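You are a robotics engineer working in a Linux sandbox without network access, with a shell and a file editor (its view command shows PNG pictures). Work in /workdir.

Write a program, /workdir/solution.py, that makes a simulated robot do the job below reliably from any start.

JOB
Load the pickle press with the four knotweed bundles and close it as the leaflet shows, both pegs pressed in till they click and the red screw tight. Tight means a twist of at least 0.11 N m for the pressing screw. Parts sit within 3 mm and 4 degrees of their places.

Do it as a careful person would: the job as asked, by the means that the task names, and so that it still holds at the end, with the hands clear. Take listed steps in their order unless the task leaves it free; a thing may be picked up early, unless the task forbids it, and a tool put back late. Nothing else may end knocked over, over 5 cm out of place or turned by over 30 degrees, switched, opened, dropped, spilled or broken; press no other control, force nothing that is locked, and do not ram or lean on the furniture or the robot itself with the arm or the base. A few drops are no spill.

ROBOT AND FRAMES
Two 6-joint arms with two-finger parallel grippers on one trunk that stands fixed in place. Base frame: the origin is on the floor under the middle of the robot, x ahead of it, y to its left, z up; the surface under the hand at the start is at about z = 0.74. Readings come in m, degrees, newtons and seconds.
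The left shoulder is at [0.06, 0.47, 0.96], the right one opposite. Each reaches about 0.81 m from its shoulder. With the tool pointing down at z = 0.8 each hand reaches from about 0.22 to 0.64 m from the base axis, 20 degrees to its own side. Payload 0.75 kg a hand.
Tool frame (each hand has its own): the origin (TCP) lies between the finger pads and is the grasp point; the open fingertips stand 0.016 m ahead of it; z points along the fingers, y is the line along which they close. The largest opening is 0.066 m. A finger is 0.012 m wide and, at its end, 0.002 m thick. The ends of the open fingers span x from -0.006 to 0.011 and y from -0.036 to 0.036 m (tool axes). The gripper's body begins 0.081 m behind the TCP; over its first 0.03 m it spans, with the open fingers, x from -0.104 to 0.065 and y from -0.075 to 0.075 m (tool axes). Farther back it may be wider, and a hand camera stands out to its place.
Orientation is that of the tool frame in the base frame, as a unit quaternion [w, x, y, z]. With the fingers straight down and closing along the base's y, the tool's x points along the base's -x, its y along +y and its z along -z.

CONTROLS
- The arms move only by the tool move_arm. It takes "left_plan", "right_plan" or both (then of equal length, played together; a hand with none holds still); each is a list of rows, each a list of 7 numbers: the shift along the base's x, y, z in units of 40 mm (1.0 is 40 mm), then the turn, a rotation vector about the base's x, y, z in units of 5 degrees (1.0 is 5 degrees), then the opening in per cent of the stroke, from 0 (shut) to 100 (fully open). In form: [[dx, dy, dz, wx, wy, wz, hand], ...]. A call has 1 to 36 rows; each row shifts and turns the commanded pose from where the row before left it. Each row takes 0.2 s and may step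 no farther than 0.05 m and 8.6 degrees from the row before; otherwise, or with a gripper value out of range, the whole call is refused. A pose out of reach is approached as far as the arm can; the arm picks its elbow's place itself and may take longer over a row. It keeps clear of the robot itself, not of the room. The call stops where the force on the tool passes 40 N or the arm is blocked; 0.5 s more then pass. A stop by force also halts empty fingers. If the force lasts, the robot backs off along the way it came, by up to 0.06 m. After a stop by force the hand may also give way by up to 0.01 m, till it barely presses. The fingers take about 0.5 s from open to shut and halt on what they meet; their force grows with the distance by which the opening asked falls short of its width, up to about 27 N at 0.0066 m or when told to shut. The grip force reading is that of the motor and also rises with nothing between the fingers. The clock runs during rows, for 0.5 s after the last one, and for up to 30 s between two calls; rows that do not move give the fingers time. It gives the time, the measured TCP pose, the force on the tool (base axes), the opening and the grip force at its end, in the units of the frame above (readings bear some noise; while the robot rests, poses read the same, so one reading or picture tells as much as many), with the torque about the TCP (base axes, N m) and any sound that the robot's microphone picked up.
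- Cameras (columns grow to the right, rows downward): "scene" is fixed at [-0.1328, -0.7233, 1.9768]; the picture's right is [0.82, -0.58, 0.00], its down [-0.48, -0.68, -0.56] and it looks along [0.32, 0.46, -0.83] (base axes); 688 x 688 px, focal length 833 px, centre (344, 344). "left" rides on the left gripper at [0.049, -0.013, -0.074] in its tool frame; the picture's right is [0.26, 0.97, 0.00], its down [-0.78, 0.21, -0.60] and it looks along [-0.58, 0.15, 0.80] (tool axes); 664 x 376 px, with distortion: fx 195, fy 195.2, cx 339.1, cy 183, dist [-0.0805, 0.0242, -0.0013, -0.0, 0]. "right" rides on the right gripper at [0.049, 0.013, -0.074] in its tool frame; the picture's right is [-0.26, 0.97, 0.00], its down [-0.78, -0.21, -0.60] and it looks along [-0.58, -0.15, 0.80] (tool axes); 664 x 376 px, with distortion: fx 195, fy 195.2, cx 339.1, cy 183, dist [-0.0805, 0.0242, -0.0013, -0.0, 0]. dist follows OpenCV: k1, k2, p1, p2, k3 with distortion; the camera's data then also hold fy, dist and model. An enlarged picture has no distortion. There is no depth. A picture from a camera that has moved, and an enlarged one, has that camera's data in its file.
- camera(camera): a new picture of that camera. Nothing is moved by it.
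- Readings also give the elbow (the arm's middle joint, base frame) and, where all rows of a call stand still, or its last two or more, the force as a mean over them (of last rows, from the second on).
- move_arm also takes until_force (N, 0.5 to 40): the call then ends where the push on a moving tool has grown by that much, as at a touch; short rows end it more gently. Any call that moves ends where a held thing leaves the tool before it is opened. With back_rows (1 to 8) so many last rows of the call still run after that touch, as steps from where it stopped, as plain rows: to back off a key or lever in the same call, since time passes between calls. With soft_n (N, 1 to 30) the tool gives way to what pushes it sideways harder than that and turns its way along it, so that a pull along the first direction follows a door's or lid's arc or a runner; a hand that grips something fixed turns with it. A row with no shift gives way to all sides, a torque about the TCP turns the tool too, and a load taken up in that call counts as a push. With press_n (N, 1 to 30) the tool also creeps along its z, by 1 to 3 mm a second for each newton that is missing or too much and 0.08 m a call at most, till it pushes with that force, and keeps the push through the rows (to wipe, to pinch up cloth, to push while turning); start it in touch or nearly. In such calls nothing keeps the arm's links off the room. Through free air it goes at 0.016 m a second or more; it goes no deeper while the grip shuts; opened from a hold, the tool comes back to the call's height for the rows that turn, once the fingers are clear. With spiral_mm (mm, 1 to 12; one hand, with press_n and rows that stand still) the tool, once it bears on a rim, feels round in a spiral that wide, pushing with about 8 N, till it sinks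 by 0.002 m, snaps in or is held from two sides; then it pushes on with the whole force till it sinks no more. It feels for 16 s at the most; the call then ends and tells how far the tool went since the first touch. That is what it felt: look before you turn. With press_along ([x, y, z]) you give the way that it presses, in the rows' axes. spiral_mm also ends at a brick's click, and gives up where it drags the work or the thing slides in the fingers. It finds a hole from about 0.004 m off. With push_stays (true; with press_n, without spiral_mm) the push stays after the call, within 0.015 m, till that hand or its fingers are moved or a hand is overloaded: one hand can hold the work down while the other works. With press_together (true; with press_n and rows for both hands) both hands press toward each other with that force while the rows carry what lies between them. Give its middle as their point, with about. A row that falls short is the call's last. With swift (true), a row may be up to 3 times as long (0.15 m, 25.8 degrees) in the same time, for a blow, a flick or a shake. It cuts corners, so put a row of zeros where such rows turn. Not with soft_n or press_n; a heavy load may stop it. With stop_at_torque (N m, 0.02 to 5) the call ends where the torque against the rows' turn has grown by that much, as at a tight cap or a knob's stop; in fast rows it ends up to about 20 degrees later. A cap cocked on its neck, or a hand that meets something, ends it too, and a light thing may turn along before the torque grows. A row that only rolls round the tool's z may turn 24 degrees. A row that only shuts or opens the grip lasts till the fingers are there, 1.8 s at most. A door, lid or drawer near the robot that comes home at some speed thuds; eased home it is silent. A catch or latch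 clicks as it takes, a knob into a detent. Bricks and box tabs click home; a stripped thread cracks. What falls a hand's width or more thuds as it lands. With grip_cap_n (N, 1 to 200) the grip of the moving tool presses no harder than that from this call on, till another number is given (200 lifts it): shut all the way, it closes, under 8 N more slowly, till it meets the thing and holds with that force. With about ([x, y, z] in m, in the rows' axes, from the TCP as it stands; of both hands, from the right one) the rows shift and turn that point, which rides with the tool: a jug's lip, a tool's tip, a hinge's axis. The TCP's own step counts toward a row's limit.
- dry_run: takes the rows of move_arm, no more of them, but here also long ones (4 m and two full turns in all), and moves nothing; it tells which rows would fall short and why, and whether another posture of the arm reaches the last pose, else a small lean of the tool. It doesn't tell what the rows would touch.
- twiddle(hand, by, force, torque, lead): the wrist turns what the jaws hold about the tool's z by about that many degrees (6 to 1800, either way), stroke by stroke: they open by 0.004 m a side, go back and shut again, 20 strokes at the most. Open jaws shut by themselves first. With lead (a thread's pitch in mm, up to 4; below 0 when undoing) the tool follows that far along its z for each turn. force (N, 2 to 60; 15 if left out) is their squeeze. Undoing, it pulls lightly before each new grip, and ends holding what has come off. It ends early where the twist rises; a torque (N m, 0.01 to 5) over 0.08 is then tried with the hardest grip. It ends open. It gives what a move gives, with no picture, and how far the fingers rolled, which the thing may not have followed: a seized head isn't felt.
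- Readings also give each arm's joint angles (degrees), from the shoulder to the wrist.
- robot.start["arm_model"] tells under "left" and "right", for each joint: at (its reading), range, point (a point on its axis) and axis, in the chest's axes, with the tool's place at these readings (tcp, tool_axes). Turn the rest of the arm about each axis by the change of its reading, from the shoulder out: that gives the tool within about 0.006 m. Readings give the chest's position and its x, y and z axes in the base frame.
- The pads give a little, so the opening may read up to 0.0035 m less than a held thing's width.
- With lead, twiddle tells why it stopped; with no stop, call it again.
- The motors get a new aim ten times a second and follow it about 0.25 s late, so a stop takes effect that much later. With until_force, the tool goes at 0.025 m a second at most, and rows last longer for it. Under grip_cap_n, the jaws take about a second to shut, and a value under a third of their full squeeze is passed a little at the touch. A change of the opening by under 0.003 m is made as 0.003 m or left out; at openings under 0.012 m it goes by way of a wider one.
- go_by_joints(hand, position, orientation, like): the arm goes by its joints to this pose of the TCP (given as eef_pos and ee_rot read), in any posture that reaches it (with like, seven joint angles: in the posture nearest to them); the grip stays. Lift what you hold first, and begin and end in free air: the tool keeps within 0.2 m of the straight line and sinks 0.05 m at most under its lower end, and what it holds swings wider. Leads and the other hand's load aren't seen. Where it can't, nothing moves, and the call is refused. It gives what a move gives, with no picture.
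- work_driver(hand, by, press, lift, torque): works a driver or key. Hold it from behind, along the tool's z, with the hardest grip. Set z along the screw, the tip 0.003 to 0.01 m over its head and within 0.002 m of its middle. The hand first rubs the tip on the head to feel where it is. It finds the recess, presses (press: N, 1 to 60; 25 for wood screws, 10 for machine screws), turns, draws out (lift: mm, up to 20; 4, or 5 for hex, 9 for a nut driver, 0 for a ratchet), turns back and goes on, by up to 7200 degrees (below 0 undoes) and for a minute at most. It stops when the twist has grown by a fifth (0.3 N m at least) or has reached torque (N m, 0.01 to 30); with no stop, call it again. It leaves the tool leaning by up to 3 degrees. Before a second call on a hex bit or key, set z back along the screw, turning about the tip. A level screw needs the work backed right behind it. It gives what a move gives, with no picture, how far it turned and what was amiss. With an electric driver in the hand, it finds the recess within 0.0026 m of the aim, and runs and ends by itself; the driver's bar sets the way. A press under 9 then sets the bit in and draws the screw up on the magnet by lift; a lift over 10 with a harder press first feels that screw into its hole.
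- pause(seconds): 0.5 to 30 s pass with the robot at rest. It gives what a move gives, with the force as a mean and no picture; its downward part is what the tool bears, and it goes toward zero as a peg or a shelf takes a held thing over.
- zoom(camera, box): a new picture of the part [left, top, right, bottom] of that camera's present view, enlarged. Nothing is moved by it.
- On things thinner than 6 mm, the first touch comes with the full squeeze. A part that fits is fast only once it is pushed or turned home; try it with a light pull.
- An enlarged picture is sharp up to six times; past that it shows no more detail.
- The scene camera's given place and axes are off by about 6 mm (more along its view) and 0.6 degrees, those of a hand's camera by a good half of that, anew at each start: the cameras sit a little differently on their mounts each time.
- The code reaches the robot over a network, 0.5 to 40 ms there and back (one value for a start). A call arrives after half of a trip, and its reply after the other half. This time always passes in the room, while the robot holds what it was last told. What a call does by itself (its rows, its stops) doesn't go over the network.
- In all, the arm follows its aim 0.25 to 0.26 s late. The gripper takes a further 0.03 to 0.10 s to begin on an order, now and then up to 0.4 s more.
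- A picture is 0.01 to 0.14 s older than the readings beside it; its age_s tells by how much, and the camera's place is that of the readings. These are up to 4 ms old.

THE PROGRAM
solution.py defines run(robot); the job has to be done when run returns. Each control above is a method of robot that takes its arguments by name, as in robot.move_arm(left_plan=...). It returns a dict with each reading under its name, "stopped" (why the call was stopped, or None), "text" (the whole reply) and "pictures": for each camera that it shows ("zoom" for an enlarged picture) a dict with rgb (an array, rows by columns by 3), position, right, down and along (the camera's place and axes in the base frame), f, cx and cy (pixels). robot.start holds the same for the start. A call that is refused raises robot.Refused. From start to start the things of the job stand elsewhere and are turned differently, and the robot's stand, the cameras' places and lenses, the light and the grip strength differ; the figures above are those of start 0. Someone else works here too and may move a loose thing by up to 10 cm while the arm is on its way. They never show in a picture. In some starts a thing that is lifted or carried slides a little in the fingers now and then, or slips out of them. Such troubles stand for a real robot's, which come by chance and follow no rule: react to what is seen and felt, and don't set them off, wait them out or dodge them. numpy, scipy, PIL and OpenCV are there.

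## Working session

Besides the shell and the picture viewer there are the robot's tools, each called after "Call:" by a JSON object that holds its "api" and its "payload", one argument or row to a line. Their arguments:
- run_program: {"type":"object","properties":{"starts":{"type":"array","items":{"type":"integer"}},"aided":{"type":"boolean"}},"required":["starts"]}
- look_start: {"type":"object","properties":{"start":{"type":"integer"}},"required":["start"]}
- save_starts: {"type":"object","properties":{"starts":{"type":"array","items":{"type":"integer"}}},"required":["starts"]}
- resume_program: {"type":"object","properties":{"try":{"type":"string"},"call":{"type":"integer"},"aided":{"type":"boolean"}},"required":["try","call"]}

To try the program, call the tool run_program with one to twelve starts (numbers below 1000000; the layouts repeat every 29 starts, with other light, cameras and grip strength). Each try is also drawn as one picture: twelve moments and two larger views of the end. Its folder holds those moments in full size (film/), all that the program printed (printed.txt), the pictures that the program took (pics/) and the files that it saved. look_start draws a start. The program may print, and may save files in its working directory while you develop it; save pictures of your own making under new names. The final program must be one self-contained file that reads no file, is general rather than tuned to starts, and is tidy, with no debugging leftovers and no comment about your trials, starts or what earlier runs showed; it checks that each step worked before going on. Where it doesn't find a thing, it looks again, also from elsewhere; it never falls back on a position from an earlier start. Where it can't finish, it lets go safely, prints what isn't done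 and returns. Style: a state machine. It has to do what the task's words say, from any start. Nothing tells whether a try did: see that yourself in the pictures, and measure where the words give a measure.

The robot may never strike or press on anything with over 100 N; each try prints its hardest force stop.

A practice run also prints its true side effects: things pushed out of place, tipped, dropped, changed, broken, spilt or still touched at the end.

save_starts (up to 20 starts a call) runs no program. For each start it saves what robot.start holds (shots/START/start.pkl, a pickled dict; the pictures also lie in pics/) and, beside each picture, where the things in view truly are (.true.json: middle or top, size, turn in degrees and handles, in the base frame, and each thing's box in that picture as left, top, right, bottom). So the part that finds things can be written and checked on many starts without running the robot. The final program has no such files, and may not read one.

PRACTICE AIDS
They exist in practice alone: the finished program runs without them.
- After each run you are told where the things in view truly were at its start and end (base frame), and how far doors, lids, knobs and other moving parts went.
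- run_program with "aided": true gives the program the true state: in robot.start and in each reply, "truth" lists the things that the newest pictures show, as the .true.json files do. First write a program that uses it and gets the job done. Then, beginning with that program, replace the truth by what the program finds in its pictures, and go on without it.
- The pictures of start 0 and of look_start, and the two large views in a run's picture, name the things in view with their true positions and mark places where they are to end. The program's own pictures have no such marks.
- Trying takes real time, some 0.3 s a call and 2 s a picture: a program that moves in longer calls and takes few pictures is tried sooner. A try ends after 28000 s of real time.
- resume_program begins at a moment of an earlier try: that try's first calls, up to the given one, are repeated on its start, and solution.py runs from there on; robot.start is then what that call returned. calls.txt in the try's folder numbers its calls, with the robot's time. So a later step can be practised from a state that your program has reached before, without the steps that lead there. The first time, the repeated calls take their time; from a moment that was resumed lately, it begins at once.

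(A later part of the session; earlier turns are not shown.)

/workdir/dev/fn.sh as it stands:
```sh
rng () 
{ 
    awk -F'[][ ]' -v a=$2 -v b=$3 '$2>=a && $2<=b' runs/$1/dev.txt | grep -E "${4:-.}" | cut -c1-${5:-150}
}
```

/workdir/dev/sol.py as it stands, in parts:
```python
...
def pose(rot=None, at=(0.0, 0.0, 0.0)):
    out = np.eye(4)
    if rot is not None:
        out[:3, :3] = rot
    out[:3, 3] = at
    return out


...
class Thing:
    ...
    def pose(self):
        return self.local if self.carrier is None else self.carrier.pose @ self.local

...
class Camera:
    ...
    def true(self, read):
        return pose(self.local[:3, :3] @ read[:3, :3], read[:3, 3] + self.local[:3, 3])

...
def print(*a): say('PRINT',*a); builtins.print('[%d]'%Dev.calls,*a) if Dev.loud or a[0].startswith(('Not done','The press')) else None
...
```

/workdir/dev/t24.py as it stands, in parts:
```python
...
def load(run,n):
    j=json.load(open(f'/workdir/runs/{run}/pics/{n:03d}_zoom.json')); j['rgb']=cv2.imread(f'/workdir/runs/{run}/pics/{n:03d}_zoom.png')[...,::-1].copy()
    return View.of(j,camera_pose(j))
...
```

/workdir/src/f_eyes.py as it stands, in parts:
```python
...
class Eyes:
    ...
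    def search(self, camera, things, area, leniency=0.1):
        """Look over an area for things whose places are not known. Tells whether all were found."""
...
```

Call:
{"api": "run_program", "payload": {
  "starts": [19,21,24,25,26,27,28,0],
  "aided": true
}}

```text
start 19: the program ran to its end; ended at 1151 s after 804 calls; force stops 0; side effects: none; picture: runs/056_start19/film.png
truly, at the start (base frame, m): pickle press tub middle [0.482, -0.003, 0.773], turned 176.0 degrees; drain grid middle [0.548, 0.185, 0.761], turned -98.0 degrees; knotweed bundle middle [0.429, 0.225, 0.762], turned 169.0 degrees; knotweed bundle middle [0.473, 0.342, 0.762], turned 0.0 degrees; knotweed bundle middle [0.527, 0.34, 0.762], turned 3.0 degrees; knotweed bundle middle [0.397, 0.099, 0.754], turned 102.0 degrees; pressing plate middle [0.496, -0.169, 0.758], turned 0.0 degrees; pickle press lid middle [0.496, -0.289, 0.761], turned 0.0 degrees; locking peg middle [0.58, -0.392, 0.758], turned -124.0 degrees; locking peg middle [0.496, -0.41, 0.758], turned 118.0 degrees; pressing screw middle [0.426, -0.435, 0.761], turned 174.0 degrees; pickle press board middle [0.496, -0.273, 0.754], turned -90.0 degrees; knotweed bundle board middle [0.502, 0.278, 0.744], turned -88.0 degrees
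truly, at the end (base frame, m): pickle press tub middle [0.463, 0.013, 0.773], turned -161.0 degrees; drain grid middle [0.461, 0.013, 0.757], turned -161.0 degrees; knotweed bundle middle [0.404, -0.007, 0.762], turned 21.0 degrees; knotweed bundle middle [0.519, 0.034, 0.762], turned -164.0 degrees; knotweed bundle middle [0.439, 0.007, 0.762], turned 20.0 degrees; knotweed bundle middle [0.484, 0.023, 0.762], turned 20.0 degrees; pressing plate middle [0.496, -0.169, 0.758], turned 0.0 degrees; pickle press lid middle [0.496, -0.289, 0.761], turned 0.0 degrees; locking peg middle [0.58, -0.392, 0.758], turned -124.0 degrees; locking peg middle [0.496, -0.41, 0.758], turned 118.0 degrees; pressing screw middle [0.426, -0.435, 0.761], turned 174.0 degrees
[804] Not done: lay the four bundles on the grid; put the plate on the bundles; put the lid on; press both pegs in till they click; put the screw into the lid; tighten the screw

start 21: the program ran to its end; ended at 1202 s after 787 calls; force stops 0; side effects: none; picture: runs/056_start21/film.png
truly, at the start (base frame, m): pickle press tub middle [0.485, 0.041, 0.773], turned 144.0 degrees; drain grid middle [0.438, 0.232, 0.761], turned -16.0 degrees; knotweed bundle middle [0.358, 0.468, 0.76], turned 21.0 degrees; knotweed bundle middle [0.429, 0.395, 0.762], turned 1.0 degrees; knotweed bundle middle [0.483, 0.393, 0.762], turned 4.0 degrees; knotweed bundle middle [0.579, 0.432, 0.759], turned 40.0 degrees; pressing plate middle [0.46, -0.139, 0.758], turned 0.0 degrees; pickle press lid middle [0.46, -0.259, 0.761], turned 0.0 degrees; locking peg middle [0.575, -0.346, 0.758], turned 142.0 degrees; locking peg middle [0.612, -0.226, 0.75], turned 90.0 degrees; pressing screw middle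 [0.433, -0.467, 0.753], turned 175.0 degrees; pickle press board middle [0.46, -0.243, 0.754], turned -90.0 degrees; knotweed bundle board middle [0.46, 0.331, 0.744], turned -87.0 degrees; pickle press leaflet middle [0.728, 0.049, 0.873], turned -90.0 degrees
truly, at the end (base frame, m): pickle press tub middle [0.403, 0.035, 0.773], turned 135.0 degrees; drain grid middle [0.403, 0.035, 0.757], turned -45.0 degrees; knotweed bundle middle [0.36, 0.078, 0.762], turned -43.0 degrees; knotweed bundle middle [0.445, -0.005, 0.762], turned 137.0 degrees; knotweed bundle middle [0.386, 0.05, 0.762], turned 135.0 degrees; knotweed bundle middle [0.42, 0.02, 0.762], turned -44.0 degrees; pressing plate middle [0.403, 0.036, 0.786], turned -44.0 degrees; pickle press lid middle [0.404, 0.035, 0.813], turned -45.0 degrees; locking peg middle [0.335, 0.102, 0.811], turned -104.0 degrees; locking peg middle [0.471, -0.032, 0.811], turned -80.0 degrees; pressing screw middle [0.404, 0.035, 0.821], turned -174.0 degrees; pickle press board middle [0.46, -0.243, 0.754], turned -90.0 degrees
[787] The press is loaded and closed, both pegs have clicked and the screw is tight.

start 24: the program ran to its end; ended at 1298 s after 1003 calls; force stops 0; side effects: none; picture: runs/056_start24/film.png
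truly, at the start (base frame, m): pickle press tub middle [0.513, 0.064, 0.773], turned 98.0 degrees; drain grid middle [0.46, 0.266, 0.761], turned 0.0 degrees; knotweed bundle middle [0.383, 0.424, 0.762], turned -4.0 degrees; knotweed bundle middle [0.433, 0.393, 0.762], turned -2.0 degrees; knotweed bundle middle [0.487, 0.389, 0.762], turned 1.0 degrees; knotweed bundle middle [0.345, 0.099, 0.754], turned 108.0 degrees; pressing plate middle [0.449, -0.15, 0.758], turned -1.0 degrees; pickle press lid middle [0.447, -0.27, 0.761], turned -1.0 degrees; locking peg middle [0.479, -0.428, 0.75], turned -65.0 degrees; locking peg middle [0.625, -0.357, 0.75], turned 118.0 degrees; pressing screw middle [0.533, -0.444, 0.753], turned -163.0 degrees; pickle press board middle [0.447, -0.254, 0.754], turned -91.0 degrees; knotweed bundle board middle [0.46, 0.328, 0.744], turned -90.0 degrees
truly, at the end (base frame, m): pickle press tub middle [0.432, 0.0, 0.773], turned -178.0 degrees; drain grid middle [0.432, 0.0, 0.757], turned 2.0 degrees; knotweed bundle middle [0.454, 0.0, 0.762], turned 3.0 degrees; knotweed bundle middle [0.408, -0.001, 0.762], turned 1.0 degrees; knotweed bundle middle [0.368, -0.002, 0.762], turned -177.0 degrees; knotweed bundle middle [0.492, 0.001, 0.762], turned -178.0 degrees; pressing plate middle [0.449, -0.15, 0.758], turned -1.0 degrees; pickle press lid middle [0.447, -0.27, 0.761], turned -1.0 degrees; locking peg middle [0.479, -0.428, 0.75], turned -65.0 degrees; locking peg middle [0.625, -0.357, 0.75], turned 118.0 degrees; pressing screw middle [0.533, -0.444, 0.753], turned -163.0 degrees; pickle press board middle [0.447, -0.254, 0.754], turned -91.0 degrees
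[1003] Not done: lay the four bundles on the grid; put the plate on the bundles; put the lid on; press both pegs in till they click; put the screw into the lid; tighten the screw

start 25: the program ran to its end; ended at 790 s after 582 calls; force stops 0; side effects: none; picture: runs/056_start25/film.png
truly, at the start (base frame, m): pickle press tub middle [0.4, 0.111, 0.773], turned -58.0 degrees; drain grid middle [0.41, 0.316, 0.761], turned 0.0 degrees; knotweed bundle middle [0.449, 0.577, 0.754], turned -84.0 degrees; knotweed bundle middle [0.369, 0.408, 0.762], turned 97.0 degrees; knotweed bundle middle [0.453, 0.435, 0.762], turned 5.0 degrees; knotweed bundle middle [0.558, 0.479, 0.758], turned -124.0 degrees; pressing plate middle [0.346, -0.083, 0.758], turned -1.0 degrees; pickle press lid middle [0.391, -0.204, 0.761], turned 0.0 degrees; locking peg middle [0.3, -0.385, 0.75], turned 168.0 degrees; pressing screw middle [0.655, -0.278, 0.753], turned 82.0 degrees; pickle press board middle [0.391, -0.188, 0.754], turned -90.0 degrees; knotweed bundle board middle [0.41, 0.378, 0.744], turned -90.0 degrees; pickle press leaflet middle [0.68, 0.09, 0.873], turned -93.0 degrees
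truly, at the end (base frame, m): pickle press tub middle [0.396, 0.104, 0.773], turned -58.0 degrees; drain grid middle [0.396, 0.103, 0.757], turned -57.0 degrees; knotweed bundle middle [0.409, 0.084, 0.762], turned 124.0 degrees; knotweed bundle middle [0.43, 0.052, 0.762], turned -58.0 degrees; knotweed bundle middle [0.384, 0.124, 0.762], turned 124.0 degrees; knotweed bundle middle [0.364, 0.154, 0.762], turned -56.0 degrees; pressing plate middle [0.396, 0.105, 0.786], turned -58.0 degrees; pickle press lid middle [0.396, 0.103, 0.813], turned -57.0 degrees; locking peg middle [0.448, 0.023, 0.811], turned -151.0 degrees; locking peg middle [0.344, 0.184, 0.812], turned -130.0 degrees; pressing screw middle [0.742, -0.238, 0.753], turned 53.0 degrees; pickle press board middle [0.391, -0.188, 0.754], turned -90.0 degrees; knotweed bundle board middle [0.41, 0.378, 0.744], turned -90.0 degrees
[582] Not done: put the screw into the lid; tighten the screw

start 26: the program ran to its end; ended at 963 s after 674 calls; force stops 0; side effects: none; picture: runs/056_start26/film.png
truly, at the start (base frame, m): pickle press tub middle [0.403, 0.098, 0.773], turned 1.0 degrees; drain grid middle [0.388, 0.262, 0.761], turned -37.0 degrees; knotweed bundle middle [0.338, 0.438, 0.762], turned 2.0 degrees; knotweed bundle middle [0.392, 0.443, 0.762], turned -2.0 degrees; knotweed bundle middle [0.446, 0.438, 0.762], turned 1.0 degrees; knotweed bundle middle [0.552, 0.509, 0.754], turned 37.0 degrees; pressing plate middle [0.388, -0.089, 0.758], turned -1.0 degrees; pickle press lid middle [0.386, -0.209, 0.761], turned -1.0 degrees; locking peg middle [0.562, -0.251, 0.75], turned 54.0 degrees; locking peg middle [0.614, -0.155, 0.75], turned 168.0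 degrees; pressing screw middle [0.421, -0.432, 0.753], turned -166.0 degrees; pickle press board middle [0.386, -0.193, 0.754], turned -91.0 degrees; knotweed bundle board middle [0.419, 0.378, 0.744], turned -90.0 degrees; pickle press leaflet middle [0.681, 0.105, 0.873], turned -95.0 degrees
truly, at the end (base frame, m): pickle press tub middle [0.397, 0.093, 0.773], turned 3.0 degrees; drain grid middle [0.395, 0.093, 0.757], turned 3.0 degrees; knotweed bundle middle [0.459, 0.096, 0.762], turned -177.0 degrees; knotweed bundle middle [0.335, 0.093, 0.762], turned 3.0 degrees; knotweed bundle middle [0.42, 0.096, 0.762], turned -177.0 degrees; knotweed bundle middle [0.373, 0.093, 0.762], turned -176.0 degrees; pressing plate middle [0.397, 0.094, 0.786], turned 2.0 degrees; pickle press lid middle [0.397, 0.093, 0.813], turned 3.0 degrees; locking peg middle [0.492, 0.098, 0.811], turned -101.0 degrees; locking peg middle [0.301, 0.089, 0.811], turned -138.0 degrees; pressing screw middle [0.397, 0.093, 0.821], turned -168.0 degrees; pickle press board middle [0.386, -0.193, 0.754], turned -91.0 degrees; knotweed bundle board middle [0.419, 0.378, 0.744], turned -90.0 degrees
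[674] The press is loaded and closed, both pegs have clicked and the screw is tight.

start 27: the program ran to its end; ended at 809 s after 655 calls; force stops 0; side effects: none; picture: runs/056_start27/film.png
truly, at the start (base frame, m): pickle press tub middle [0.419, 0.112, 0.773], turned -95.0 degrees; drain grid middle [0.484, 0.292, 0.761], turned 178.0 degrees; knotweed bundle middle [0.322, 0.514, 0.76], turned -168.0 degrees; knotweed bundle middle [0.383, 0.443, 0.762], turned -2.0 degrees; knotweed bundle middle [0.437, 0.439, 0.762], turned 1.0 degrees; knotweed bundle middle [0.64, 0.524, 0.754], turned 68.0 degrees; pressing plate middle [0.372, -0.08, 0.758], turned 2.0 degrees; pickle press lid middle [0.376, -0.2, 0.761], turned 2.0 degrees; locking peg middle [0.492, -0.421, 0.75], turned -23.0 degrees; locking peg middle [0.668, -0.151, 0.75], turned -125.0 degrees; pressing screw middle [0.326, -0.424, 0.753], turned 119.0 degrees; pickle press board middle [0.375, -0.184, 0.754], turned -88.0 degrees; knotweed bundle board middle [0.41, 0.378, 0.744], turned -90.0 degrees; pickle press leaflet middle [0.681, 0.153, 0.873], turned -90.0 degrees
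truly, at the end (base frame, m): pickle press tub middle [0.419, 0.112, 0.773], turned -95.0 degrees; drain grid middle [0.419, 0.112, 0.757], turned -94.0 degrees; knotweed bundle middle [0.318, 0.475, 0.762], turned 6.0 degrees; knotweed bundle middle [0.424, 0.17, 0.762], turned -94.0 degrees; knotweed bundle middle [0.437, 0.439, 0.762], turned 1.0 degrees; knotweed bundle middle [0.64, 0.524, 0.754], turned 68.0 degrees; pressing plate middle [0.372, -0.08, 0.758], turned 2.0 degrees; pickle press lid middle [0.376, -0.2, 0.761], turned 2.0 degrees; locking peg middle [0.492, -0.421, 0.75], turned -23.0 degrees; locking peg middle [0.668, -0.151, 0.75], turned -125.0 degrees; pressing screw middle [0.326, -0.424, 0.753], turned 119.0 degrees; pickle press board middle [0.375, -0.184, 0.754], turned -88.0 degrees; knotweed bundle board middle [0.41, 0.378, 0.744], turned -90.0 degrees
[655] Not done: lay the four bundles on the grid; put the plate on the bundles; put the lid on; press both pegs in till they click; put the screw into the lid; tighten the screw

start 28: the program ran to its end; ended at 1246 s after 871 calls; force stops 0; side effects: none; picture: runs/056_start28/film.png
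truly, at the start (base frame, m): pickle press tub middle [0.472, 0.084, 0.773], turned 177.0 degrees; drain grid middle [0.475, 0.267, 0.761], turned 0.0 degrees; knotweed bundle middle [0.394, 0.389, 0.762], turned 2.0 degrees; knotweed bundle middle [0.448, 0.394, 0.762], turned -2.0 degrees; knotweed bundle middle [0.502, 0.39, 0.762], turned 1.0 degrees; knotweed bundle middle [0.598, 0.371, 0.76], turned -73.0 degrees; pressing plate middle [0.524, -0.464, 0.755], turned 41.0 degrees; pickle press lid middle [0.46, -0.259, 0.761], turned 0.0 degrees; locking peg middle [0.56, -0.014, 0.75], turned -78.0 degrees; locking peg middle [0.622, -0.313, 0.75], turned -31.0 degrees; pressing screw middle [0.319, -0.46, 0.753], turned 51.0 degrees; pickle press board middle [0.46, -0.243, 0.754], turned -90.0 degrees; knotweed bundle board middle [0.475, 0.329, 0.744], turned -90.0 degrees
truly, at the end (base frame, m): pickle press tub middle [0.384, 0.043, 0.773], turned 102.0 degrees; drain grid middle [0.382, 0.044, 0.757], turned 102.0 degrees; knotweed bundle middle [0.37, 0.105, 0.762], turned -77.0 degrees; knotweed bundle middle [0.396, -0.015, 0.762], turned 100.0 degrees; knotweed bundle middle [0.38, 0.068, 0.762], turned 102.0 degrees; knotweed bundle middle [0.389, 0.019, 0.762], turned -78.0 degrees; pressing plate middle [0.384, 0.043, 0.786], turned 101.0 degrees; pickle press lid middle [0.385, 0.042, 0.813], turned 102.0 degrees; locking peg middle [0.404, -0.051, 0.811], turned 172.0 degrees; locking peg middle [0.364, 0.137, 0.812], turned -136.0 degrees; pressing screw middle [0.385, 0.042, 0.821], turned 110.0 degrees
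[871] The press is loaded and closed, both pegs have clicked and the screw is tight.

start 0: the program ran to its end; ended at 1121 s after 795 calls; force stops 0; side effects: none; picture: runs/056_start0/film.png
truly, at the start (base frame, m): pickle press tub middle [0.45, 0.019, 0.773], turned -97.0 degrees; drain grid middle [0.41, 0.216, 0.761], turned 0.0 degrees; knotweed bundle middle [0.353, 0.436, 0.754], turned 104.0 degrees; knotweed bundle middle [0.383, 0.343, 0.762], turned -2.0 degrees; knotweed bundle middle [0.437, 0.339, 0.762], turned 1.0 degrees; knotweed bundle middle [0.602, 0.385, 0.754], turned -86.0 degrees; pressing plate middle [0.424, -0.165, 0.758], turned 1.0 degrees; pickle press lid middle [0.394, -0.314, 0.761], turned 1.0 degrees; locking peg middle [0.408, -0.535, 0.75], turned -67.0 degrees; locking peg middle [0.577, -0.457, 0.75], turned 62.0 degrees; pressing screw middle [0.674, -0.298, 0.753], turned 145.0 degrees; knotweed bundle board middle [0.41, 0.278, 0.744], turned -90.0 degrees; pickle press board middle [0.394, -0.298, 0.754], turned -89.0 degrees; pickle press leaflet middle [0.677, -0.011, 0.873], turned -87.0 degrees
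truly, at the end (base frame, m): pickle press tub middle [0.376, 0.056, 0.773], turned 177.0 degrees; drain grid middle [0.376, 0.055, 0.757], turned 176.0 degrees; knotweed bundle middle [0.315, 0.06, 0.762], turned 178.0 degrees; knotweed bundle middle [0.436, 0.052, 0.762], turned 177.0 degrees; knotweed bundle middle [0.398, 0.056, 0.762], turned 179.0 degrees; knotweed bundle middle [0.353, 0.057, 0.762], turned 177.0 degrees; pressing plate middle [0.377, 0.057, 0.786], turned -4.0 degrees; pickle press lid middle [0.376, 0.056, 0.813], turned 177.0 degrees; locking peg middle [0.28, 0.061, 0.811], turned 109.0 degrees; locking peg middle [0.472, 0.05, 0.811], turned -117.0 degrees; pressing screw middle [0.376, 0.056, 0.821], turned 125.0 degrees; pickle press board middle [0.394, -0.298, 0.754], turned -89.0 degrees; knotweed bundle board middle [0.41, 0.278, 0.744], turned -90.0 degrees
[795] The press is loaded and closed, both pegs have clicked and the screw is tight.
```

```bash
cd /workdir; cat > dev/sum.sh <<'EOF'
#!/bin/bash
# usage: sum.sh 056 [width]
for d in /workdir/runs/$1_start*; do echo "== ${d##*/}"; grep -E 'PRINT|STOP|CRASH' $d/dev.txt | grep -v 'torque grew\|loaded and closed' | sed 's/PRINT Trying to [^:]*://; s/; the commanded pose.*//; s/STOP stopped in//' | cut -c1-${2:-110}; grep FINAL $d/dev.txt | grep -o '[GB]([^)]*)' | tr '\n' ' '; echo; done
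EOF
chmod +x dev/sum.sh; dev/sum.sh 056
```

```text
== 056_start0
G(0.1 -1.0 4 y-1 t0) B(-61.1 0.8 22 y1 t0) B(60.1 -0.9 22 y0 t0) B(22.0 1.2 22 y2 t0) B(-23.0 -0.2 22 y0 t0) 
== 056_start19
[195 254]  the bundle does not come to its place
[419 525]  the bundle does not sit in its place
[437 562]  the fingers met something on the way to the bundle
[442 567]  no hand can straighten the bundle
[450 573]  the bundle is not where it was
[509 669]  not found: bundle
[567 761]  not found: bundle
[626 860]  not found: bundle
[684 958]  not found: bundle
[742 1047]  not found: bundle
[803 1144]  not found: bundle
[804 1151] PRINT Not done: lay the four bundles on the grid; put the plate on the bundles; put the lid on; pre
G(1.9 -0.7 4 y0 t0) B(62.3 -0.3 22 y2 t0) B(-59.8 -1.6 22 y-3 t0) B(24.6 -2.1 22 y1 t0) B(-23.1 -2.6 22 y1 t0) 
== 056_start21
[518 715]  the lid did not sink into the tub
[546 795]  the lid did not sink into the tub
G(0.0 0.0 4 y0 t0) B(60.8 0.0 22 y2 t0) B(-58.0 -1.4 22 y2 t0) B(22.6 1.4 22 y0 t0) B(-22.6 -1.4 22 y1 t0) 
== 056_start24
[209 280]  the bundle does not come to its place
[262 321]  the bundle does not come to its place
[326 373]  the bundle does not come to its place
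[360 444]  the tub met something on the way down
[463 565]  the bundle does not come to its place
[521 616]  the bundle is not where it was
[680 817]  the bundle has slid in the fingers
[695 834]  the bundle has slid in the fingers
[751 882]  no hand can straighten the bundle
[755 890]  no hand can straighten the bundle
[762 898]  the bundle is not where it was
[823 998]  not found: bundle
[883 1099]  not found: bundle
[942 1196]  not found: bundle
[1002 1291]  not found: bundle
[1003 1298] PRINT Not done: lay the four bundles on the grid; put the plate on the bundles; put the lid on; pr
G(0.0 0.0 4 y0 t0) B(-22.0 0.8 22 y1 t0) B(24.0 0.2 22 y-1 t0) B(64.0 -0.2 22 y1 t0) B(-60.0 1.1 22 y0 t0) 
== 056_start25
[355 457]  the tub is not to be seen
[565 758]  the screw is not where it was
[572 766]  no hand could bring the screw to its place
[575 778]  no hand could bring the screw to its place
[575 778]  no hand could bring the screw to its place
[578 782]  no hand could bring the screw to its place
[578 782]  no hand could bring the screw to its place
[581 784]  no hand could bring the screw to its place
[582 790] PRINT Not done: put the screw into the lid; tighten the screw
G(-0.8 0.5 4 y1 t0) B(-23.8 -0.4 22 y2 t0) B(-62.1 -1.3 22 y0 t0) B(23.3 -0.4 22 y2 t0) B(59.4 0.6 22 y2 t0) 
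== 056_start26
G(-2.0 0.1 4 y0 t0) B(62.1 -0.2 22 y0 t0) B(-61.9 3.2 22 y0 t0) B(23.1 1.8 22 y0 t0) B(-24.0 1.3 22 y1 t57) 
== 056_start27
[114 146]  not found: screw
[142 202]  the fingers met something on the way to the grid
[224 320]  row 7 (left hand): the held thing left the tool
[225 321]  the bundle slipped out of the fingers
[300 408]  the bundle does not sit in its place
[312 419]  the bundle is not where it was
[398 517]  not found: bundle
[484 610]  not found: bundle
[571 708]  not found: bundle
[654 799]  not found: bundle
[655 809] PRINT Not done: lay the four bundles on the grid; put the plate on the bundles; put the lid on; pres
G(0.0 0.0 4 y1 t0) B(58.2 0.1 22 y1 t0) 
== 056_start28
[97 167]  the grid caught on the tub
[387 530]  row 6 (left hand): the held thing left the tool
[388 531]  the bundle slipped out of the fingers
G(1.4 1.7 4 y0 t0) B(63.6 0.8 22 y1 t0) B(-59.2 0.3 22 y-2 t0) B(25.3 -1.3 22 y0 t0) B(-24.5 0.1 22 y0 t0) 
```

```bash
cd /workdir; . dev/fn.sh; rng 056_start24 160 270 'TOOK|PRINT|SIGHT|lowered|settle|LAID|REVIEW|WATCHER|inhand' 150
```

```text
[160 242] inhand left True [ 1.1 -0.  -1.3  1.4  0.3  0.2]
[160 242] SIGHT bundle [56.9  2.4 98.2] yaw 0.6 tilt 7.3 TRUE [57.  1. 97.] yaw 0 tilt 1
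[163 250] settle left lag [-0.2 -0.9  1.8] trim [ 0.   0.3  0.1  0.  -0.2 -0. ]
[167 250] inhand right True [ 1.1 -0.  -1.2  1.4  0.1  0.1]
[170 250] inhand left True [ 1.3 -0.1 -1.   1.3  0.2  0.3]
[170 250] SIGHT bundle [58.  -0.7 84.6] yaw -0.0 tilt 6.1 TRUE [58. -2. 84.] yaw 0 tilt 1
[173 256] lowered 9.1
[177 256] inhand right True [ 1.1 -0.  -1.   1.5 -0.8  0.2]
[180 256] inhand left True [ 0.9  0.  -1.2  1.4 -0.9  0.2]
[180 256] SIGHT bundle [58.1 -0.  41.3] yaw -0.4 tilt 6.4 TRUE [58. -1. 40.] yaw 0 tilt 1
[183 263] settle left lag [-0.6 -0.4  2.8] trim [ 0.   0.2 -0.2  0.   0.3 -0.2]
[186 263] inhand right False [ 1.   0.  -1.2  1.4 -1.   0.2]
[189 263] inhand left True [ 0.8 -0.  -1.1  1.3 -1.   0.4]
[189 263] SIGHT bundle [57.3  2.7 29.3] yaw -0.2 tilt 6.6 TRUE [57.  1. 29.] yaw 0 tilt 2
[192 271] settle left lag [ 1.3 -1.3  2.8] trim [ 0.   0.2 -0.4  0.1  0.3 -0. ]
[196 271] inhand right True [ 1.2 -0.1 -1.1  0.5 -1.1 -0. ]
[199 271] inhand left True [ 1.2 -0.1 -1.   0.5 -1.   0.1]
[199 271] SIGHT bundle [59.2  3.8 30. ] yaw -0.2 tilt 5.0 TRUE [60.  2. 30.] yaw 0 tilt 1
[202 280] settle left lag [ 0.2  0.5 -0.9] trim [-0.1  0.2 -0.1  0.1 -0.1 -0.2]
[206 280] inhand right True [ 1.5 -0.2 -0.7 -0.1 -1.  -0.3]
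[209 280] inhand left True [ 1.5 -0.2 -0.7 -0.  -0.8 -0.1]
[209 280] SIGHT bundle [58.1  5.4 33.5] yaw 0.2 tilt 5.3 TRUE [59.1  4.  33. ] yaw 0 tilt 2
[209 280] PRINT Trying to lay the four bundles on the grid: the bundle does not come to its place
[212 287] inhand left True [ 1.5 -0.1 -0.6 -0.  -0.5  0.1]
[214 289] WATCHER right
[219 298] settle left lag [ 1.  -1.1  0.4] trim [ 0.  -0.1 -0.6 -0.   0.2 -0.2]
[223 298] inhand right True [-0.2  0.   0.1 -0.7 -0.2 -0.3]
[226 298] inhand left True [-1.   0.1  0.1 -0.7 -0.6 -0.2]
[226 298] SIGHT bundle [58.4 -1.4 94.8] yaw -0.1 tilt 5.4 TRUE [59. -1. 95.] yaw 1 tilt 3
[229 304] lowered 10.3
[233 304] inhand right True [-1.1  0.1  0.1 -1.  -0.7 -0.5]
[236 304] inhand left True [-1.1  0.2  0.1 -0.9 -0.8 -0.5]
[236 304] SIGHT bundle [57.8  1.2 42.1] yaw 0.6 tilt 5.9 TRUE [58.  1. 42.] yaw 1 tilt 4
[237 308] settle left lag [-0.8  0.1 -0.1] trim [ 0.  -0.1 -0.6 -0.   0.2 -0.2]
[241 308] inhand right True [-1.1  0.2 -0.1 -0.9 -0.8 -0.6]
[244 308] inhand left True [-1.   0.3 -0.  -0.8 -0.8 -0.6]
[244 308] SIGHT bundle [57.8  0.4 33.6] yaw -0.0 tilt 5.9 TRUE [58. -0. 33.] yaw 0 tilt 4
[246 315] settle left lag [ 0.6  0.2 -0.3] trim [-0.   0.1 -0.3 -0.   0.2 -0.2]
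[250 315] inhand right True [ 1.4  0.1 -0.2 -1.8 -0.9 -1. ]
[253 315] inhand left True [ 0.5 -0.  -0.2 -1.6 -0.5 -0.6]
[253 315] SIGHT bundle [58.2  4.  33.1] yaw -0.4 tilt 5.6 TRUE [58.  2. 33.] yaw 0 tilt 4
[255 321] settle left lag [-0.7 -0.1  0.2] trim [ 0.1  0.4  0.3  0.1 -0.1 -0. ]
[259 321] inhand right True [ 0.6 -0.  -0.2 -2.2 -1.  -0.8]
[262 321] inhand left True [ 0.4 -0.  -0.2 -1.9 -0.7 -0.6]
[262 321] SIGHT bundle [58.   3.3 32.5] yaw -0.2 tilt 6.0 TRUE [58.  2. 32.] yaw 1 tilt 5
[262 321] PRINT Trying to lay the four bundles on the grid: the bundle does not come to its place
[265 328] inhand left True [ 0.2  0.1 -0.2 -1.6 -0.3 -0.4]
[267 330] WATCHER right
```

```bash
cd /workdir; for s in 26 28 19 21; do echo == $s; grep -E 'REVIEW' runs/056_start$s/dev.txt | cut -c1-130; done
```

```text
== 26
[84 115] REVIEW True grid [-1.2 -0.3  3.9] yaw -0.3 tilt 0.1 TRUE [-1.  0.  4.] yaw 0 tilt 0
[154 206] REVIEW True bundle [61.9 -0.7 21.7] yaw 0.7 tilt 0.1 TRUE [62.  -0.1 22. ] yaw 1 tilt 0
[218 284] REVIEW True bundle [-61.3   0.7  21.8] yaw 0.9 tilt 0.2 TRUE [-62.    1.1  22. ] yaw 1 tilt 0
[270 351] REVIEW True bundle [23.2  0.7 21.5] yaw 0.4 tilt 0.1 TRUE [23.   0.6 22. ] yaw 0 tilt 0
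[320 414] REVIEW True bundle [-23.4  -0.2  21.7] yaw 1.1 tilt 0.1 TRUE [-23.    0.4  22. ] yaw 1 tilt 57
[326 425] REVIEW True bundle [23.4  1.4 21.7] yaw 0.7 tilt 0.1 TRUE [23.   0.6 22. ] yaw 0 tilt 0
[329 425] REVIEW True bundle [-61.6   0.9  21.7] yaw 1.3 tilt 0.4 TRUE [-62.    1.1  22. ] yaw 1 tilt 0
[332 425] REVIEW True bundle [61.9  0.1 21.6] yaw 0.8 tilt 0.1 TRUE [62.  -0.1 22. ] yaw 1 tilt 0
[335 425] REVIEW True bundle [-22.8  -0.1  21.7] yaw 0.6 tilt 0.2 TRUE [-23.    0.4  22. ] yaw 1 tilt 57
[394 495] REVIEW True plate [ 0.4 -1.  35.3] yaw -0.1 tilt 0.4 TRUE [ 1.  -0.  35.5] yaw 0 tilt 0
== 28
[155 231] REVIEW True grid [-1.6  1.6  3.9] yaw -0.1 tilt 0.5 TRUE [-1.7  2.3  4. ] yaw 0 tilt 0
[220 309] REVIEW True bundle [59.4  0.7 21.6] yaw 0.4 tilt 0.1 TRUE [59.7  0.7 22. ] yaw 0 tilt 0
[307 413] REVIEW True bundle [-61.2  -0.5  21.6] yaw -0.2 tilt 0.2 TRUE [-61.7  -0.4  22. ] yaw 0 tilt 0
[374 504] REVIEW True bundle [23.4  0.  21.7] yaw 0.5 tilt 0.2 TRUE [23.3  0.8 22. ] yaw 1 tilt 0
[470 625] REVIEW True bundle [-24.4  -0.2  21.8] yaw -0.1 tilt 0.1 TRUE [-24.2   0.8  22. ] yaw 0 tilt 0
[476 636] REVIEW True bundle [-24.3   0.5  21.7] yaw -0.1 tilt 0.1 TRUE [-24.2   0.8  22. ] yaw 0 tilt 0
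[479 636] REVIEW True bundle [61.2  0.8 21.6] yaw 1.1 tilt 0.5 TRUE [63.   1.2 22. ] yaw 0 tilt 0
[482 636] REVIEW False bundle [25.7  0.8 21.5] yaw 0.5 tilt 0.1 TRUE [26.5  0.9 22. ] yaw 1 tilt 0
[523 685] REVIEW True bundle [25.  -1.1 22. ] yaw 0.6 tilt 0.6 TRUE [25.2 -0.9 22. ] yaw 1 tilt 0
[529 698] REVIEW True bundle [-24.2   0.6  21.7] yaw -0.1 tilt 0.1 TRUE [-24.2   0.8  22. ] yaw 0 tilt 0
[532 698] REVIEW True bundle [62.   1.3 21.6] yaw 0.4 tilt 0.2 TRUE [63.9  1.  22. ] yaw 1 tilt 0
[535 698] REVIEW True bundle [25.4 -0.3 21.6] yaw 0.2 tilt 0.1 TRUE [25.2 -0.9 22. ] yaw 1 tilt 0
[538 698] REVIEW True bundle [-59.8   0.1  21.5] yaw -0.9 tilt 0.1 TRUE [-59.7   0.3  22. ] yaw -1 tilt 0
[591 772] REVIEW True plate [ 0.5  0.1 35.2] yaw -0.3 tilt 0.2 TRUE [ 0.   0.  35.5] yaw 0 tilt 0
== 19
[125 167] REVIEW True grid [-0.2  1.6  4. ] yaw -0.1 tilt 0.1 TRUE [-0.6  1.3  4. ] yaw 0 tilt 0
[262 314] REVIEW True bundle [61.   1.7 22.1] yaw 0.6 tilt 0.6 TRUE [62.   1.9 22. ] yaw 2 tilt 0
[320 388] REVIEW True bundle [-61.3   0.2  21.5] yaw -2.4 tilt 0.1 TRUE [-61.4  -0.   22. ] yaw -4 tilt 0
[368 451] REVIEW True bundle [22.8 -0.4 21.8] yaw 0.6 tilt 0.2 TRUE [23.1 -0.5 22. ] yaw 1 tilt 0
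[419 525] REVIEW False bundle [-23.2  -2.5  21.6] yaw 0.8 tilt 0.2 TRUE [-23.1  -2.6  22. ] yaw 1 tilt 0
== 21
[145 195] REVIEW True grid [-0.1  0.2  4.1] yaw -0.3 tilt 0.2 TRUE [0. 0. 4.] yaw -1 tilt 0
[222 284] REVIEW True bundle [60.8 -0.5 21.7] yaw 1.5 tilt 0.2 TRUE [60.3 -0.3 22. ] yaw 1 tilt 0
[286 365] REVIEW True bundle [-58.3   0.2  21.6] yaw 0.8 tilt 0.2 TRUE [-58.9   0.2  22. ] yaw 1 tilt 0
[336 435] REVIEW True bundle [22.5  0.6 21.5] yaw -0.3 tilt 0.1 TRUE [22.1  1.6 22. ] yaw -1 tilt 0
[393 503] REVIEW True bundle [-22.7  -0.7  21.7] yaw 0.5 tilt 0.2 TRUE [-22.7   0.6  22. ] yaw 0 tilt 0
[399 514] REVIEW True bundle [22.   0.9 21.8] yaw -0.2 tilt 0.3 TRUE [22.1  1.6 22. ] yaw -1 tilt 0
[402 514] REVIEW True bundle [-58.6  -0.6  21.7] yaw 1.2 tilt 0.0 TRUE [-58.9   0.2  22. ] yaw 1 tilt 0
[405 514] REVIEW True bundle [60.3 -0.7 21.7] yaw 1.7 tilt 0.1 TRUE [60.3 -0.3 22. ] yaw 1 tilt 0
[408 514] REVIEW True bundle [-22.7  -0.8  21.7] yaw 0.5 tilt 0.1 TRUE [-22.7   0.6  22. ] yaw 0 tilt 0
[479 608] REVIEW True plate [ 0.8  0.3 35.2] yaw 0.0 tilt 0.5 TRUE [ 0.8  0.6 35.5] yaw 0 tilt 0
```

```bash
cd /workdir; python3 - <<'EOF'
import json,glob
f=glob.glob('/workdir/shots/3/pics/*scene*.true.json')[0]
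t=json.load(open(f)); t=t if isinstance(t,list) else t.get('things',t)
for x in t[:3]: print(x)
EOF
```

```text
{'name': 'pickle press tub', 'centre': [0.464, 0.107, 0.773], 'size': [0.216, 0.108, 0.066], 'yaw': 6.0, 'tilt': 0, 'foot_top_z': [0.74, 0.806], 'box': [218, 298, 366, 389]}
{'name': 'drain grid', 'centre': [0.47, 0.318, 0.761], 'size': [0.156, 0.096, 0.026], 'yaw': -94.0, 'tilt': 0, 'foot_top_z': [0.748, 0.774], 'box': [187, 413, 299, 525]}
{'name': 'knotweed bundle', 'centre': [0.329, 0.24, 0.754], 'size': [0.03, 0.088, 0.027], 'yaw': 157.0, 'tilt': 0, 'foot_top_z': [0.74, 0.767], 'box': [333, 410, 387, 466]}
```

View /workdir/start0/pics/000_scene.png

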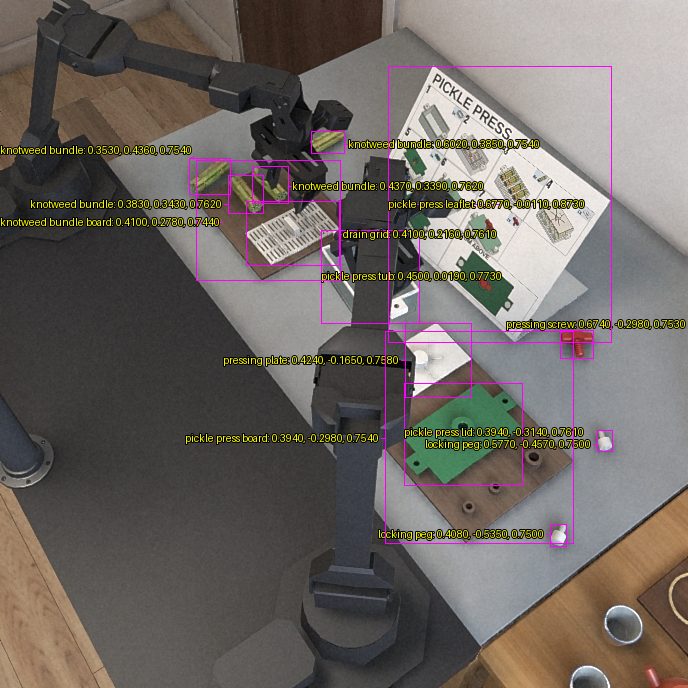

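```bash
cd /workdir; cat > dev/rel2.py <<'EOF'
import re,sys,glob,numpy as np
for d in sorted(sum((glob.glob(f'/workdir/runs/{p}*_start*') for p in sys.argv[1:]),[])):
    G=None;laid=None;took=None;sight=None;out=[]
    for l in open(d+'/dev.txt'):
        if 'TOOK' in l: took=l.split('TOOK')[1].split()
        if 'SIGHT' in l and 'TRUE' in l: sight=[float(x) for x in re.search(r'TRUE \[(.*?)\]',l).group(1).split()]
        if 'LAID' in l: laid=[[float(x) for x in m.split()] for m in re.findall(r'\[([-\d. e]*?)\]',l.split('LAID')[1])]
        if 'REVIEW' in l and 'TRUE' in l: rv=l.split('TRUE')[1].strip()
        if ' ALL ' in l:
            g=re.search(r'G\((\S+) (\S+)',l); g=np.array([float(g.group(1)),float(g.group(2))]) if g else None
            if laid and took[0]=='bundle' and G is not None and abs(laid[0][0])<40:
                print(d[-11:],'lean',took[6],'gy %3.0f'%laid[1][1],'goal z %.0f'%laid[0][2],'at',sight,'dG',(g-G).round(0),'->',rv)
            laid=None; G=g
EOF
python3 dev/rel2.py 053 055 056
```

```text
053_start10 lean 0 gy  28 goal z 34 at [23.1, -0.4, 34.0] dG [0. 0.] -> [23.1 -0.4 22. ] yaw -1 tilt 0
053_start10 lean 0 gy -26 goal z 39 at [-23.1, 0.4, 38.0] dG [0. 0.] -> [-24.1   0.3  22. ] yaw 0 tilt 0
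053_start16 lean 0 gy  27 goal z 34 at [22.0, -0.2, 33.0] dG [-1. -1.] -> [22.  -0.2 22. ] yaw 0 tilt 0
/053_start3 lean 0 gy -28 goal z 30 at [22.2, 0.3, 29.0] dG [0. 0.] -> [22.2  0.3 22. ] yaw 0 tilt 0
/053_start3 lean 0 gy -27 goal z 34 at [-23.2, -0.2, 33.0] dG [0. 0.] -> [-23.2  -0.2  22. ] yaw -1 tilt 0
/053_start8 lean 0 gy -28 goal z 34 at [25.0, 0.4, 33.0] dG [0. 0.] -> [25.   0.4 22. ] yaw 0 tilt 0
/053_start8 lean 24 gy -24 goal z 39 at [-22.0, -0.4, 38.0] dG [0. 0.] -> [-22.   -0.4  22. ] yaw 0 tilt 0
055_start17 lean 0 gy  28 goal z 34 at [22.6, -0.8, 34.0] dG [0. 0.] -> [23.3 -0.1 22. ] yaw 0 tilt 0
055_start17 lean 8 gy   4 goal z 39 at [-23.4, -1.3, 39.0] dG [0. 0.] -> [-24.8  -1.3  22. ] yaw 0 tilt 57
055_start20 lean 0 gy -28 goal z 34 at [23.0, 0.6, 34.0] dG [0. 0.] -> [23.   0.6 22. ] yaw 0 tilt 0
055_start20 lean 0 gy  28 goal z 34 at [-24.0, -0.6, 33.0] dG [0. 0.] -> [-24.    0.4  22. ] yaw 0 tilt 0
055_start22 lean 0 gy  27 goal z 34 at [21.2, 0.0, 34.0] dG [0. 0.] -> [22.3  0.9 22. ] yaw 1 tilt 0
055_start22 lean 0 gy -28 goal z 34 at [-25.0, 1.5, 35.0] dG [0. 0.] -> [-25.    1.5  22. ] yaw 1 tilt 0
055_start22 lean 0 gy -28 goal z 30 at [-23.2, 0.2, 29.0] dG [-0. -1.] -> [-23.2   0.2  22. ] yaw 1 tilt 0
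055_start23 lean 0 gy  27 goal z 34 at [21.2, 0.6, 33.0] dG [0. 0.] -> [22.1  1.  22. ] yaw 0 tilt 0
055_start23 lean 16 gy   4 goal z 39 at [-23.4, -0.4, 39.0] dG [0. 0.] -> [-24.3  -0.8  22. ] yaw 0 tilt 0
/056_start0 lean 0 gy -28 goal z 30 at [21.0, 0.4, 30.0] dG [0. 0.] -> [22.   1.4 22. ] yaw 2 tilt 0
/056_start0 lean 0 gy  28 goal z 30 at [-23.0, 0.6, 31.0] dG [0. 0.] -> [-23.    0.6  22. ] yaw 0 tilt 0
056_start19 lean 24 gy   7 goal z 39 at [23.1, -0.5, 39.0] dG [0. 0.] -> [23.1 -0.5 22. ] yaw 1 tilt 0
056_start19 lean 24 gy   7 goal z 39 at [-22.5, -0.7, 38.0] dG [ 2. -2.] -> [-23.1  -2.6  22. ] yaw 1 tilt 0
056_start21 lean 0 gy   3 goal z 39 at [22.1, 1.6, 39.0] dG [0. 0.] -> [22.1  1.6 22. ] yaw -1 tilt 0
056_start21 lean 0 gy  27 goal z 34 at [-23.4, -0.1, 33.0] dG [0. 0.] -> [-22.7   0.6  22. ] yaw 0 tilt 0
056_start24 lean 0 gy -27 goal z 34 at [23.0, 0.2, 35.0] dG [0. 0.] -> [24.   0.2 22. ] yaw -1 tilt 0
056_start24 lean 32 gy  22 goal z 39 at [-23.0, 0.8, 39.0] dG [0. 0.] -> [-22.    0.8  22. ] yaw 1 tilt 0
056_start25 lean 0 gy -28 goal z 34 at [21.9, -0.7, 33.0] dG [0. 0.] -> [23.3 -0.4 22. ] yaw 1 tilt 0
056_start25 lean 8 gy  27 goal z 30 at [-23.8, -0.4, 31.0] dG [0. 0.] -> [-23.8  -0.4  22. ] yaw 1 tilt 0
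056_start26 lean 0 gy -28 goal z 34 at [23.0, 0.6, 34.0] dG [0. 0.] -> [23.   0.6 22. ] yaw 0 tilt 0
056_start26 lean 0 gy  27 goal z 34 at [-23.0, 0.4, 33.0] dG [0. 0.] -> [-23.    0.4  22. ] yaw 1 tilt 57
056_start28 lean 0 gy   3 goal z 39 at [23.3, 0.8, 39.0] dG [0. 0.] -> [23.3  0.8 22. ] yaw 1 tilt 0
056_start28 lean 24 gy -24 goal z 34 at [-24.3, -0.2, 35.0] dG [3. 0.] -> [-24.2   0.8  22. ] yaw 0 tilt 0
056_start28 lean 8 gy -27 goal z 30 at [25.3, 0.0, 29.0] dG [0. 0.] -> [25.2 -0.9 22. ] yaw 1 tilt 0
```

```bash
cd /workdir; . dev/fn.sh; rng 056_start24 40 210 'TOOK|EFFORTS|direct|relay|line|travel|STATE' 150 | tail -32; ls runs/056_start24/v | awk -F_ '$1>=176 && $1<=210' | tr '\n' ' '
```

```text
[92 149] TOOK grid left yaw lean roll -90 -18 0 cost 2.6
[92 149] direct 2.4
[93 152] travel right [ 0.33 -0.14  0.99] q [ 51.  83. 106.  -2.  33.   1.] bias [ 0.1  0.   2.2 -0.6  1.8  0.1]
[95 156] travel left [ 0.43 -0.02  0.87] q [-50.  29.  38. -11.  68.  44.] bias [ 1.8  3.   1.1 -1.3  0.8  0. ]
[109 173] line left [428.  -17.5 833.8] lag [ 0.5 -0.4  0.1] F [-1.1  0.6  2.2] w 10.9
[110 175] line left [427.5 -18.2 828.5] lag [ 1.   0.3 -0.6] F [ 1.  -1.7  1.1] w 10.9
[111 176] line left [427.8 -18.5 821.5] lag [ 0.7  0.6 -1.6] F [ 1.3 -1.5  1.4] w 10.9
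[113 178] line left [427.7 -17.9 807.2] lag [ 0.8  0.2 -0.5] F [ 1.6 -1.9  0.5] w 10.9
[114 180] line left [427.1 -17.5 791.7] lag [ 1.4 -0.2  1. ] F [0.  1.3 1. ] w 10.9
[115 181] line left [427.8 -17.8 782. ] lag [ 0.7  0.1 -1.3] F [ 0.7 -0.7  1.8] w 10.9
[126 190] line left [427.8  -2.2 813.2] lag [ 0.4 -1.9  6. ] F [ 5.8 -6.5 -2.4] w 32.0
[127 192] travel left [ 0.38 -0.    0.88] q [-53.  39.  56. -10.  61.  41.] bias [ 0.4  1.   2.1 -1.   1.4 -0.6]
[133 192] STATE BUNDLES t 314 cpu 71
[133 192] direct inf
[133 192] direct 11.2
[133 192] direct 8.3
[133 192] direct 8.4
[133 192] direct 8.3
[134 208] travel right [ 0.09 -0.24  1.  ] q [ 83. 102. 113.  -0.  79.   3.] bias [ 0.  -3.7  0.7  0.  -0.1  0.8]
[136 217] travel left [0.46 0.42 0.83] q [ -0.  43.  76. -15.  80. -86.] bias [ 0.4  1.6  2.1 -0.9  1.5 -0.5]
[139 219] travel left [0.46 0.41 0.81] q [ -1.  42.  79. -15.  76. -86.] bias [ 1.4  0.   1.1 -1.4  0.5 -0.6]
[143 225] line left [438.4 401.6 772.4] lag [-1.3 -0.6 -0.7] F [2.6 0.9 7.2] w 34.6
[146 228] line left [437.  402.4 794.6] lag [ 1.  -0.9  3. ] F [ 1.9 -1.3 -3.6] w 26.2
[147 228] TOOK bundle left yaw lean roll -90 16 -23 cost 8.3
[147 228] direct 5.8
[148 232] travel right [ 0.34 -0.09  0.93] q [55. 69. 99. -2. 28.  3.] bias [ 0.2 -3.9  0.6 -0.1 -0.2  0.9]
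[150 238] travel left [0.38 0.03 0.98] q [ -45.   35.   32.  -27.   98. -142.] bias [ 1.   0.9  1.8 -1.8  0.1 -0.2]
[152 240] travel left [ 0.38 -0.01  0.86] q [ -48.   24.   34.  -27.   84. -139.] bias [-0.2  1.   3.8 -1.5  1.1 -0.8]
[171 252] line left [375.1  -7.6 820.6] lag [-0.3 -0.3  0.3] F [ 2.7 -1.8  0.2] w 26.2
[172 254] line left [374.2  -6.9 803.8] lag [ 0.6 -1.   1.1] F [-3.4  3.3  1.4] w 26.2
[173 256] line left [374.7  -7.7 792. ] lag [ 0.1 -0.2 -1.1] F [ 1.7 -2.3  1.8] w 26.2
[210 284] line left [371.4   0.9 847.2] lag [ 1.5 -1.   6.9] F [ 1.1 -1.2 -4. ] w 25.9
0177_right_bundle.jpg 0178_left_tub.jpg 0179_left_grid.jpg 0180_left_bundle.jpg 0184_right_tub.jpg 0185_right_grid.jpg 0186_right_bundle_BAD.jpg 0187_left_tub.jpg 0188_left_grid.jpg 0189_left_bundle.jpg 0193_right_tub.jpg 0194_right_grid.jpg 0196_right_bundle.jpg 0197_left_tub.jpg 0198_left_grid.jpg 0199_left_bundle.jpg 0203_right_tub.jpg 0204_right_grid.jpg 0206_right_bundle.jpg 0207_left_tub.jpg 0208_left_grid.jpg 0209_left_bundle.jpg 
```

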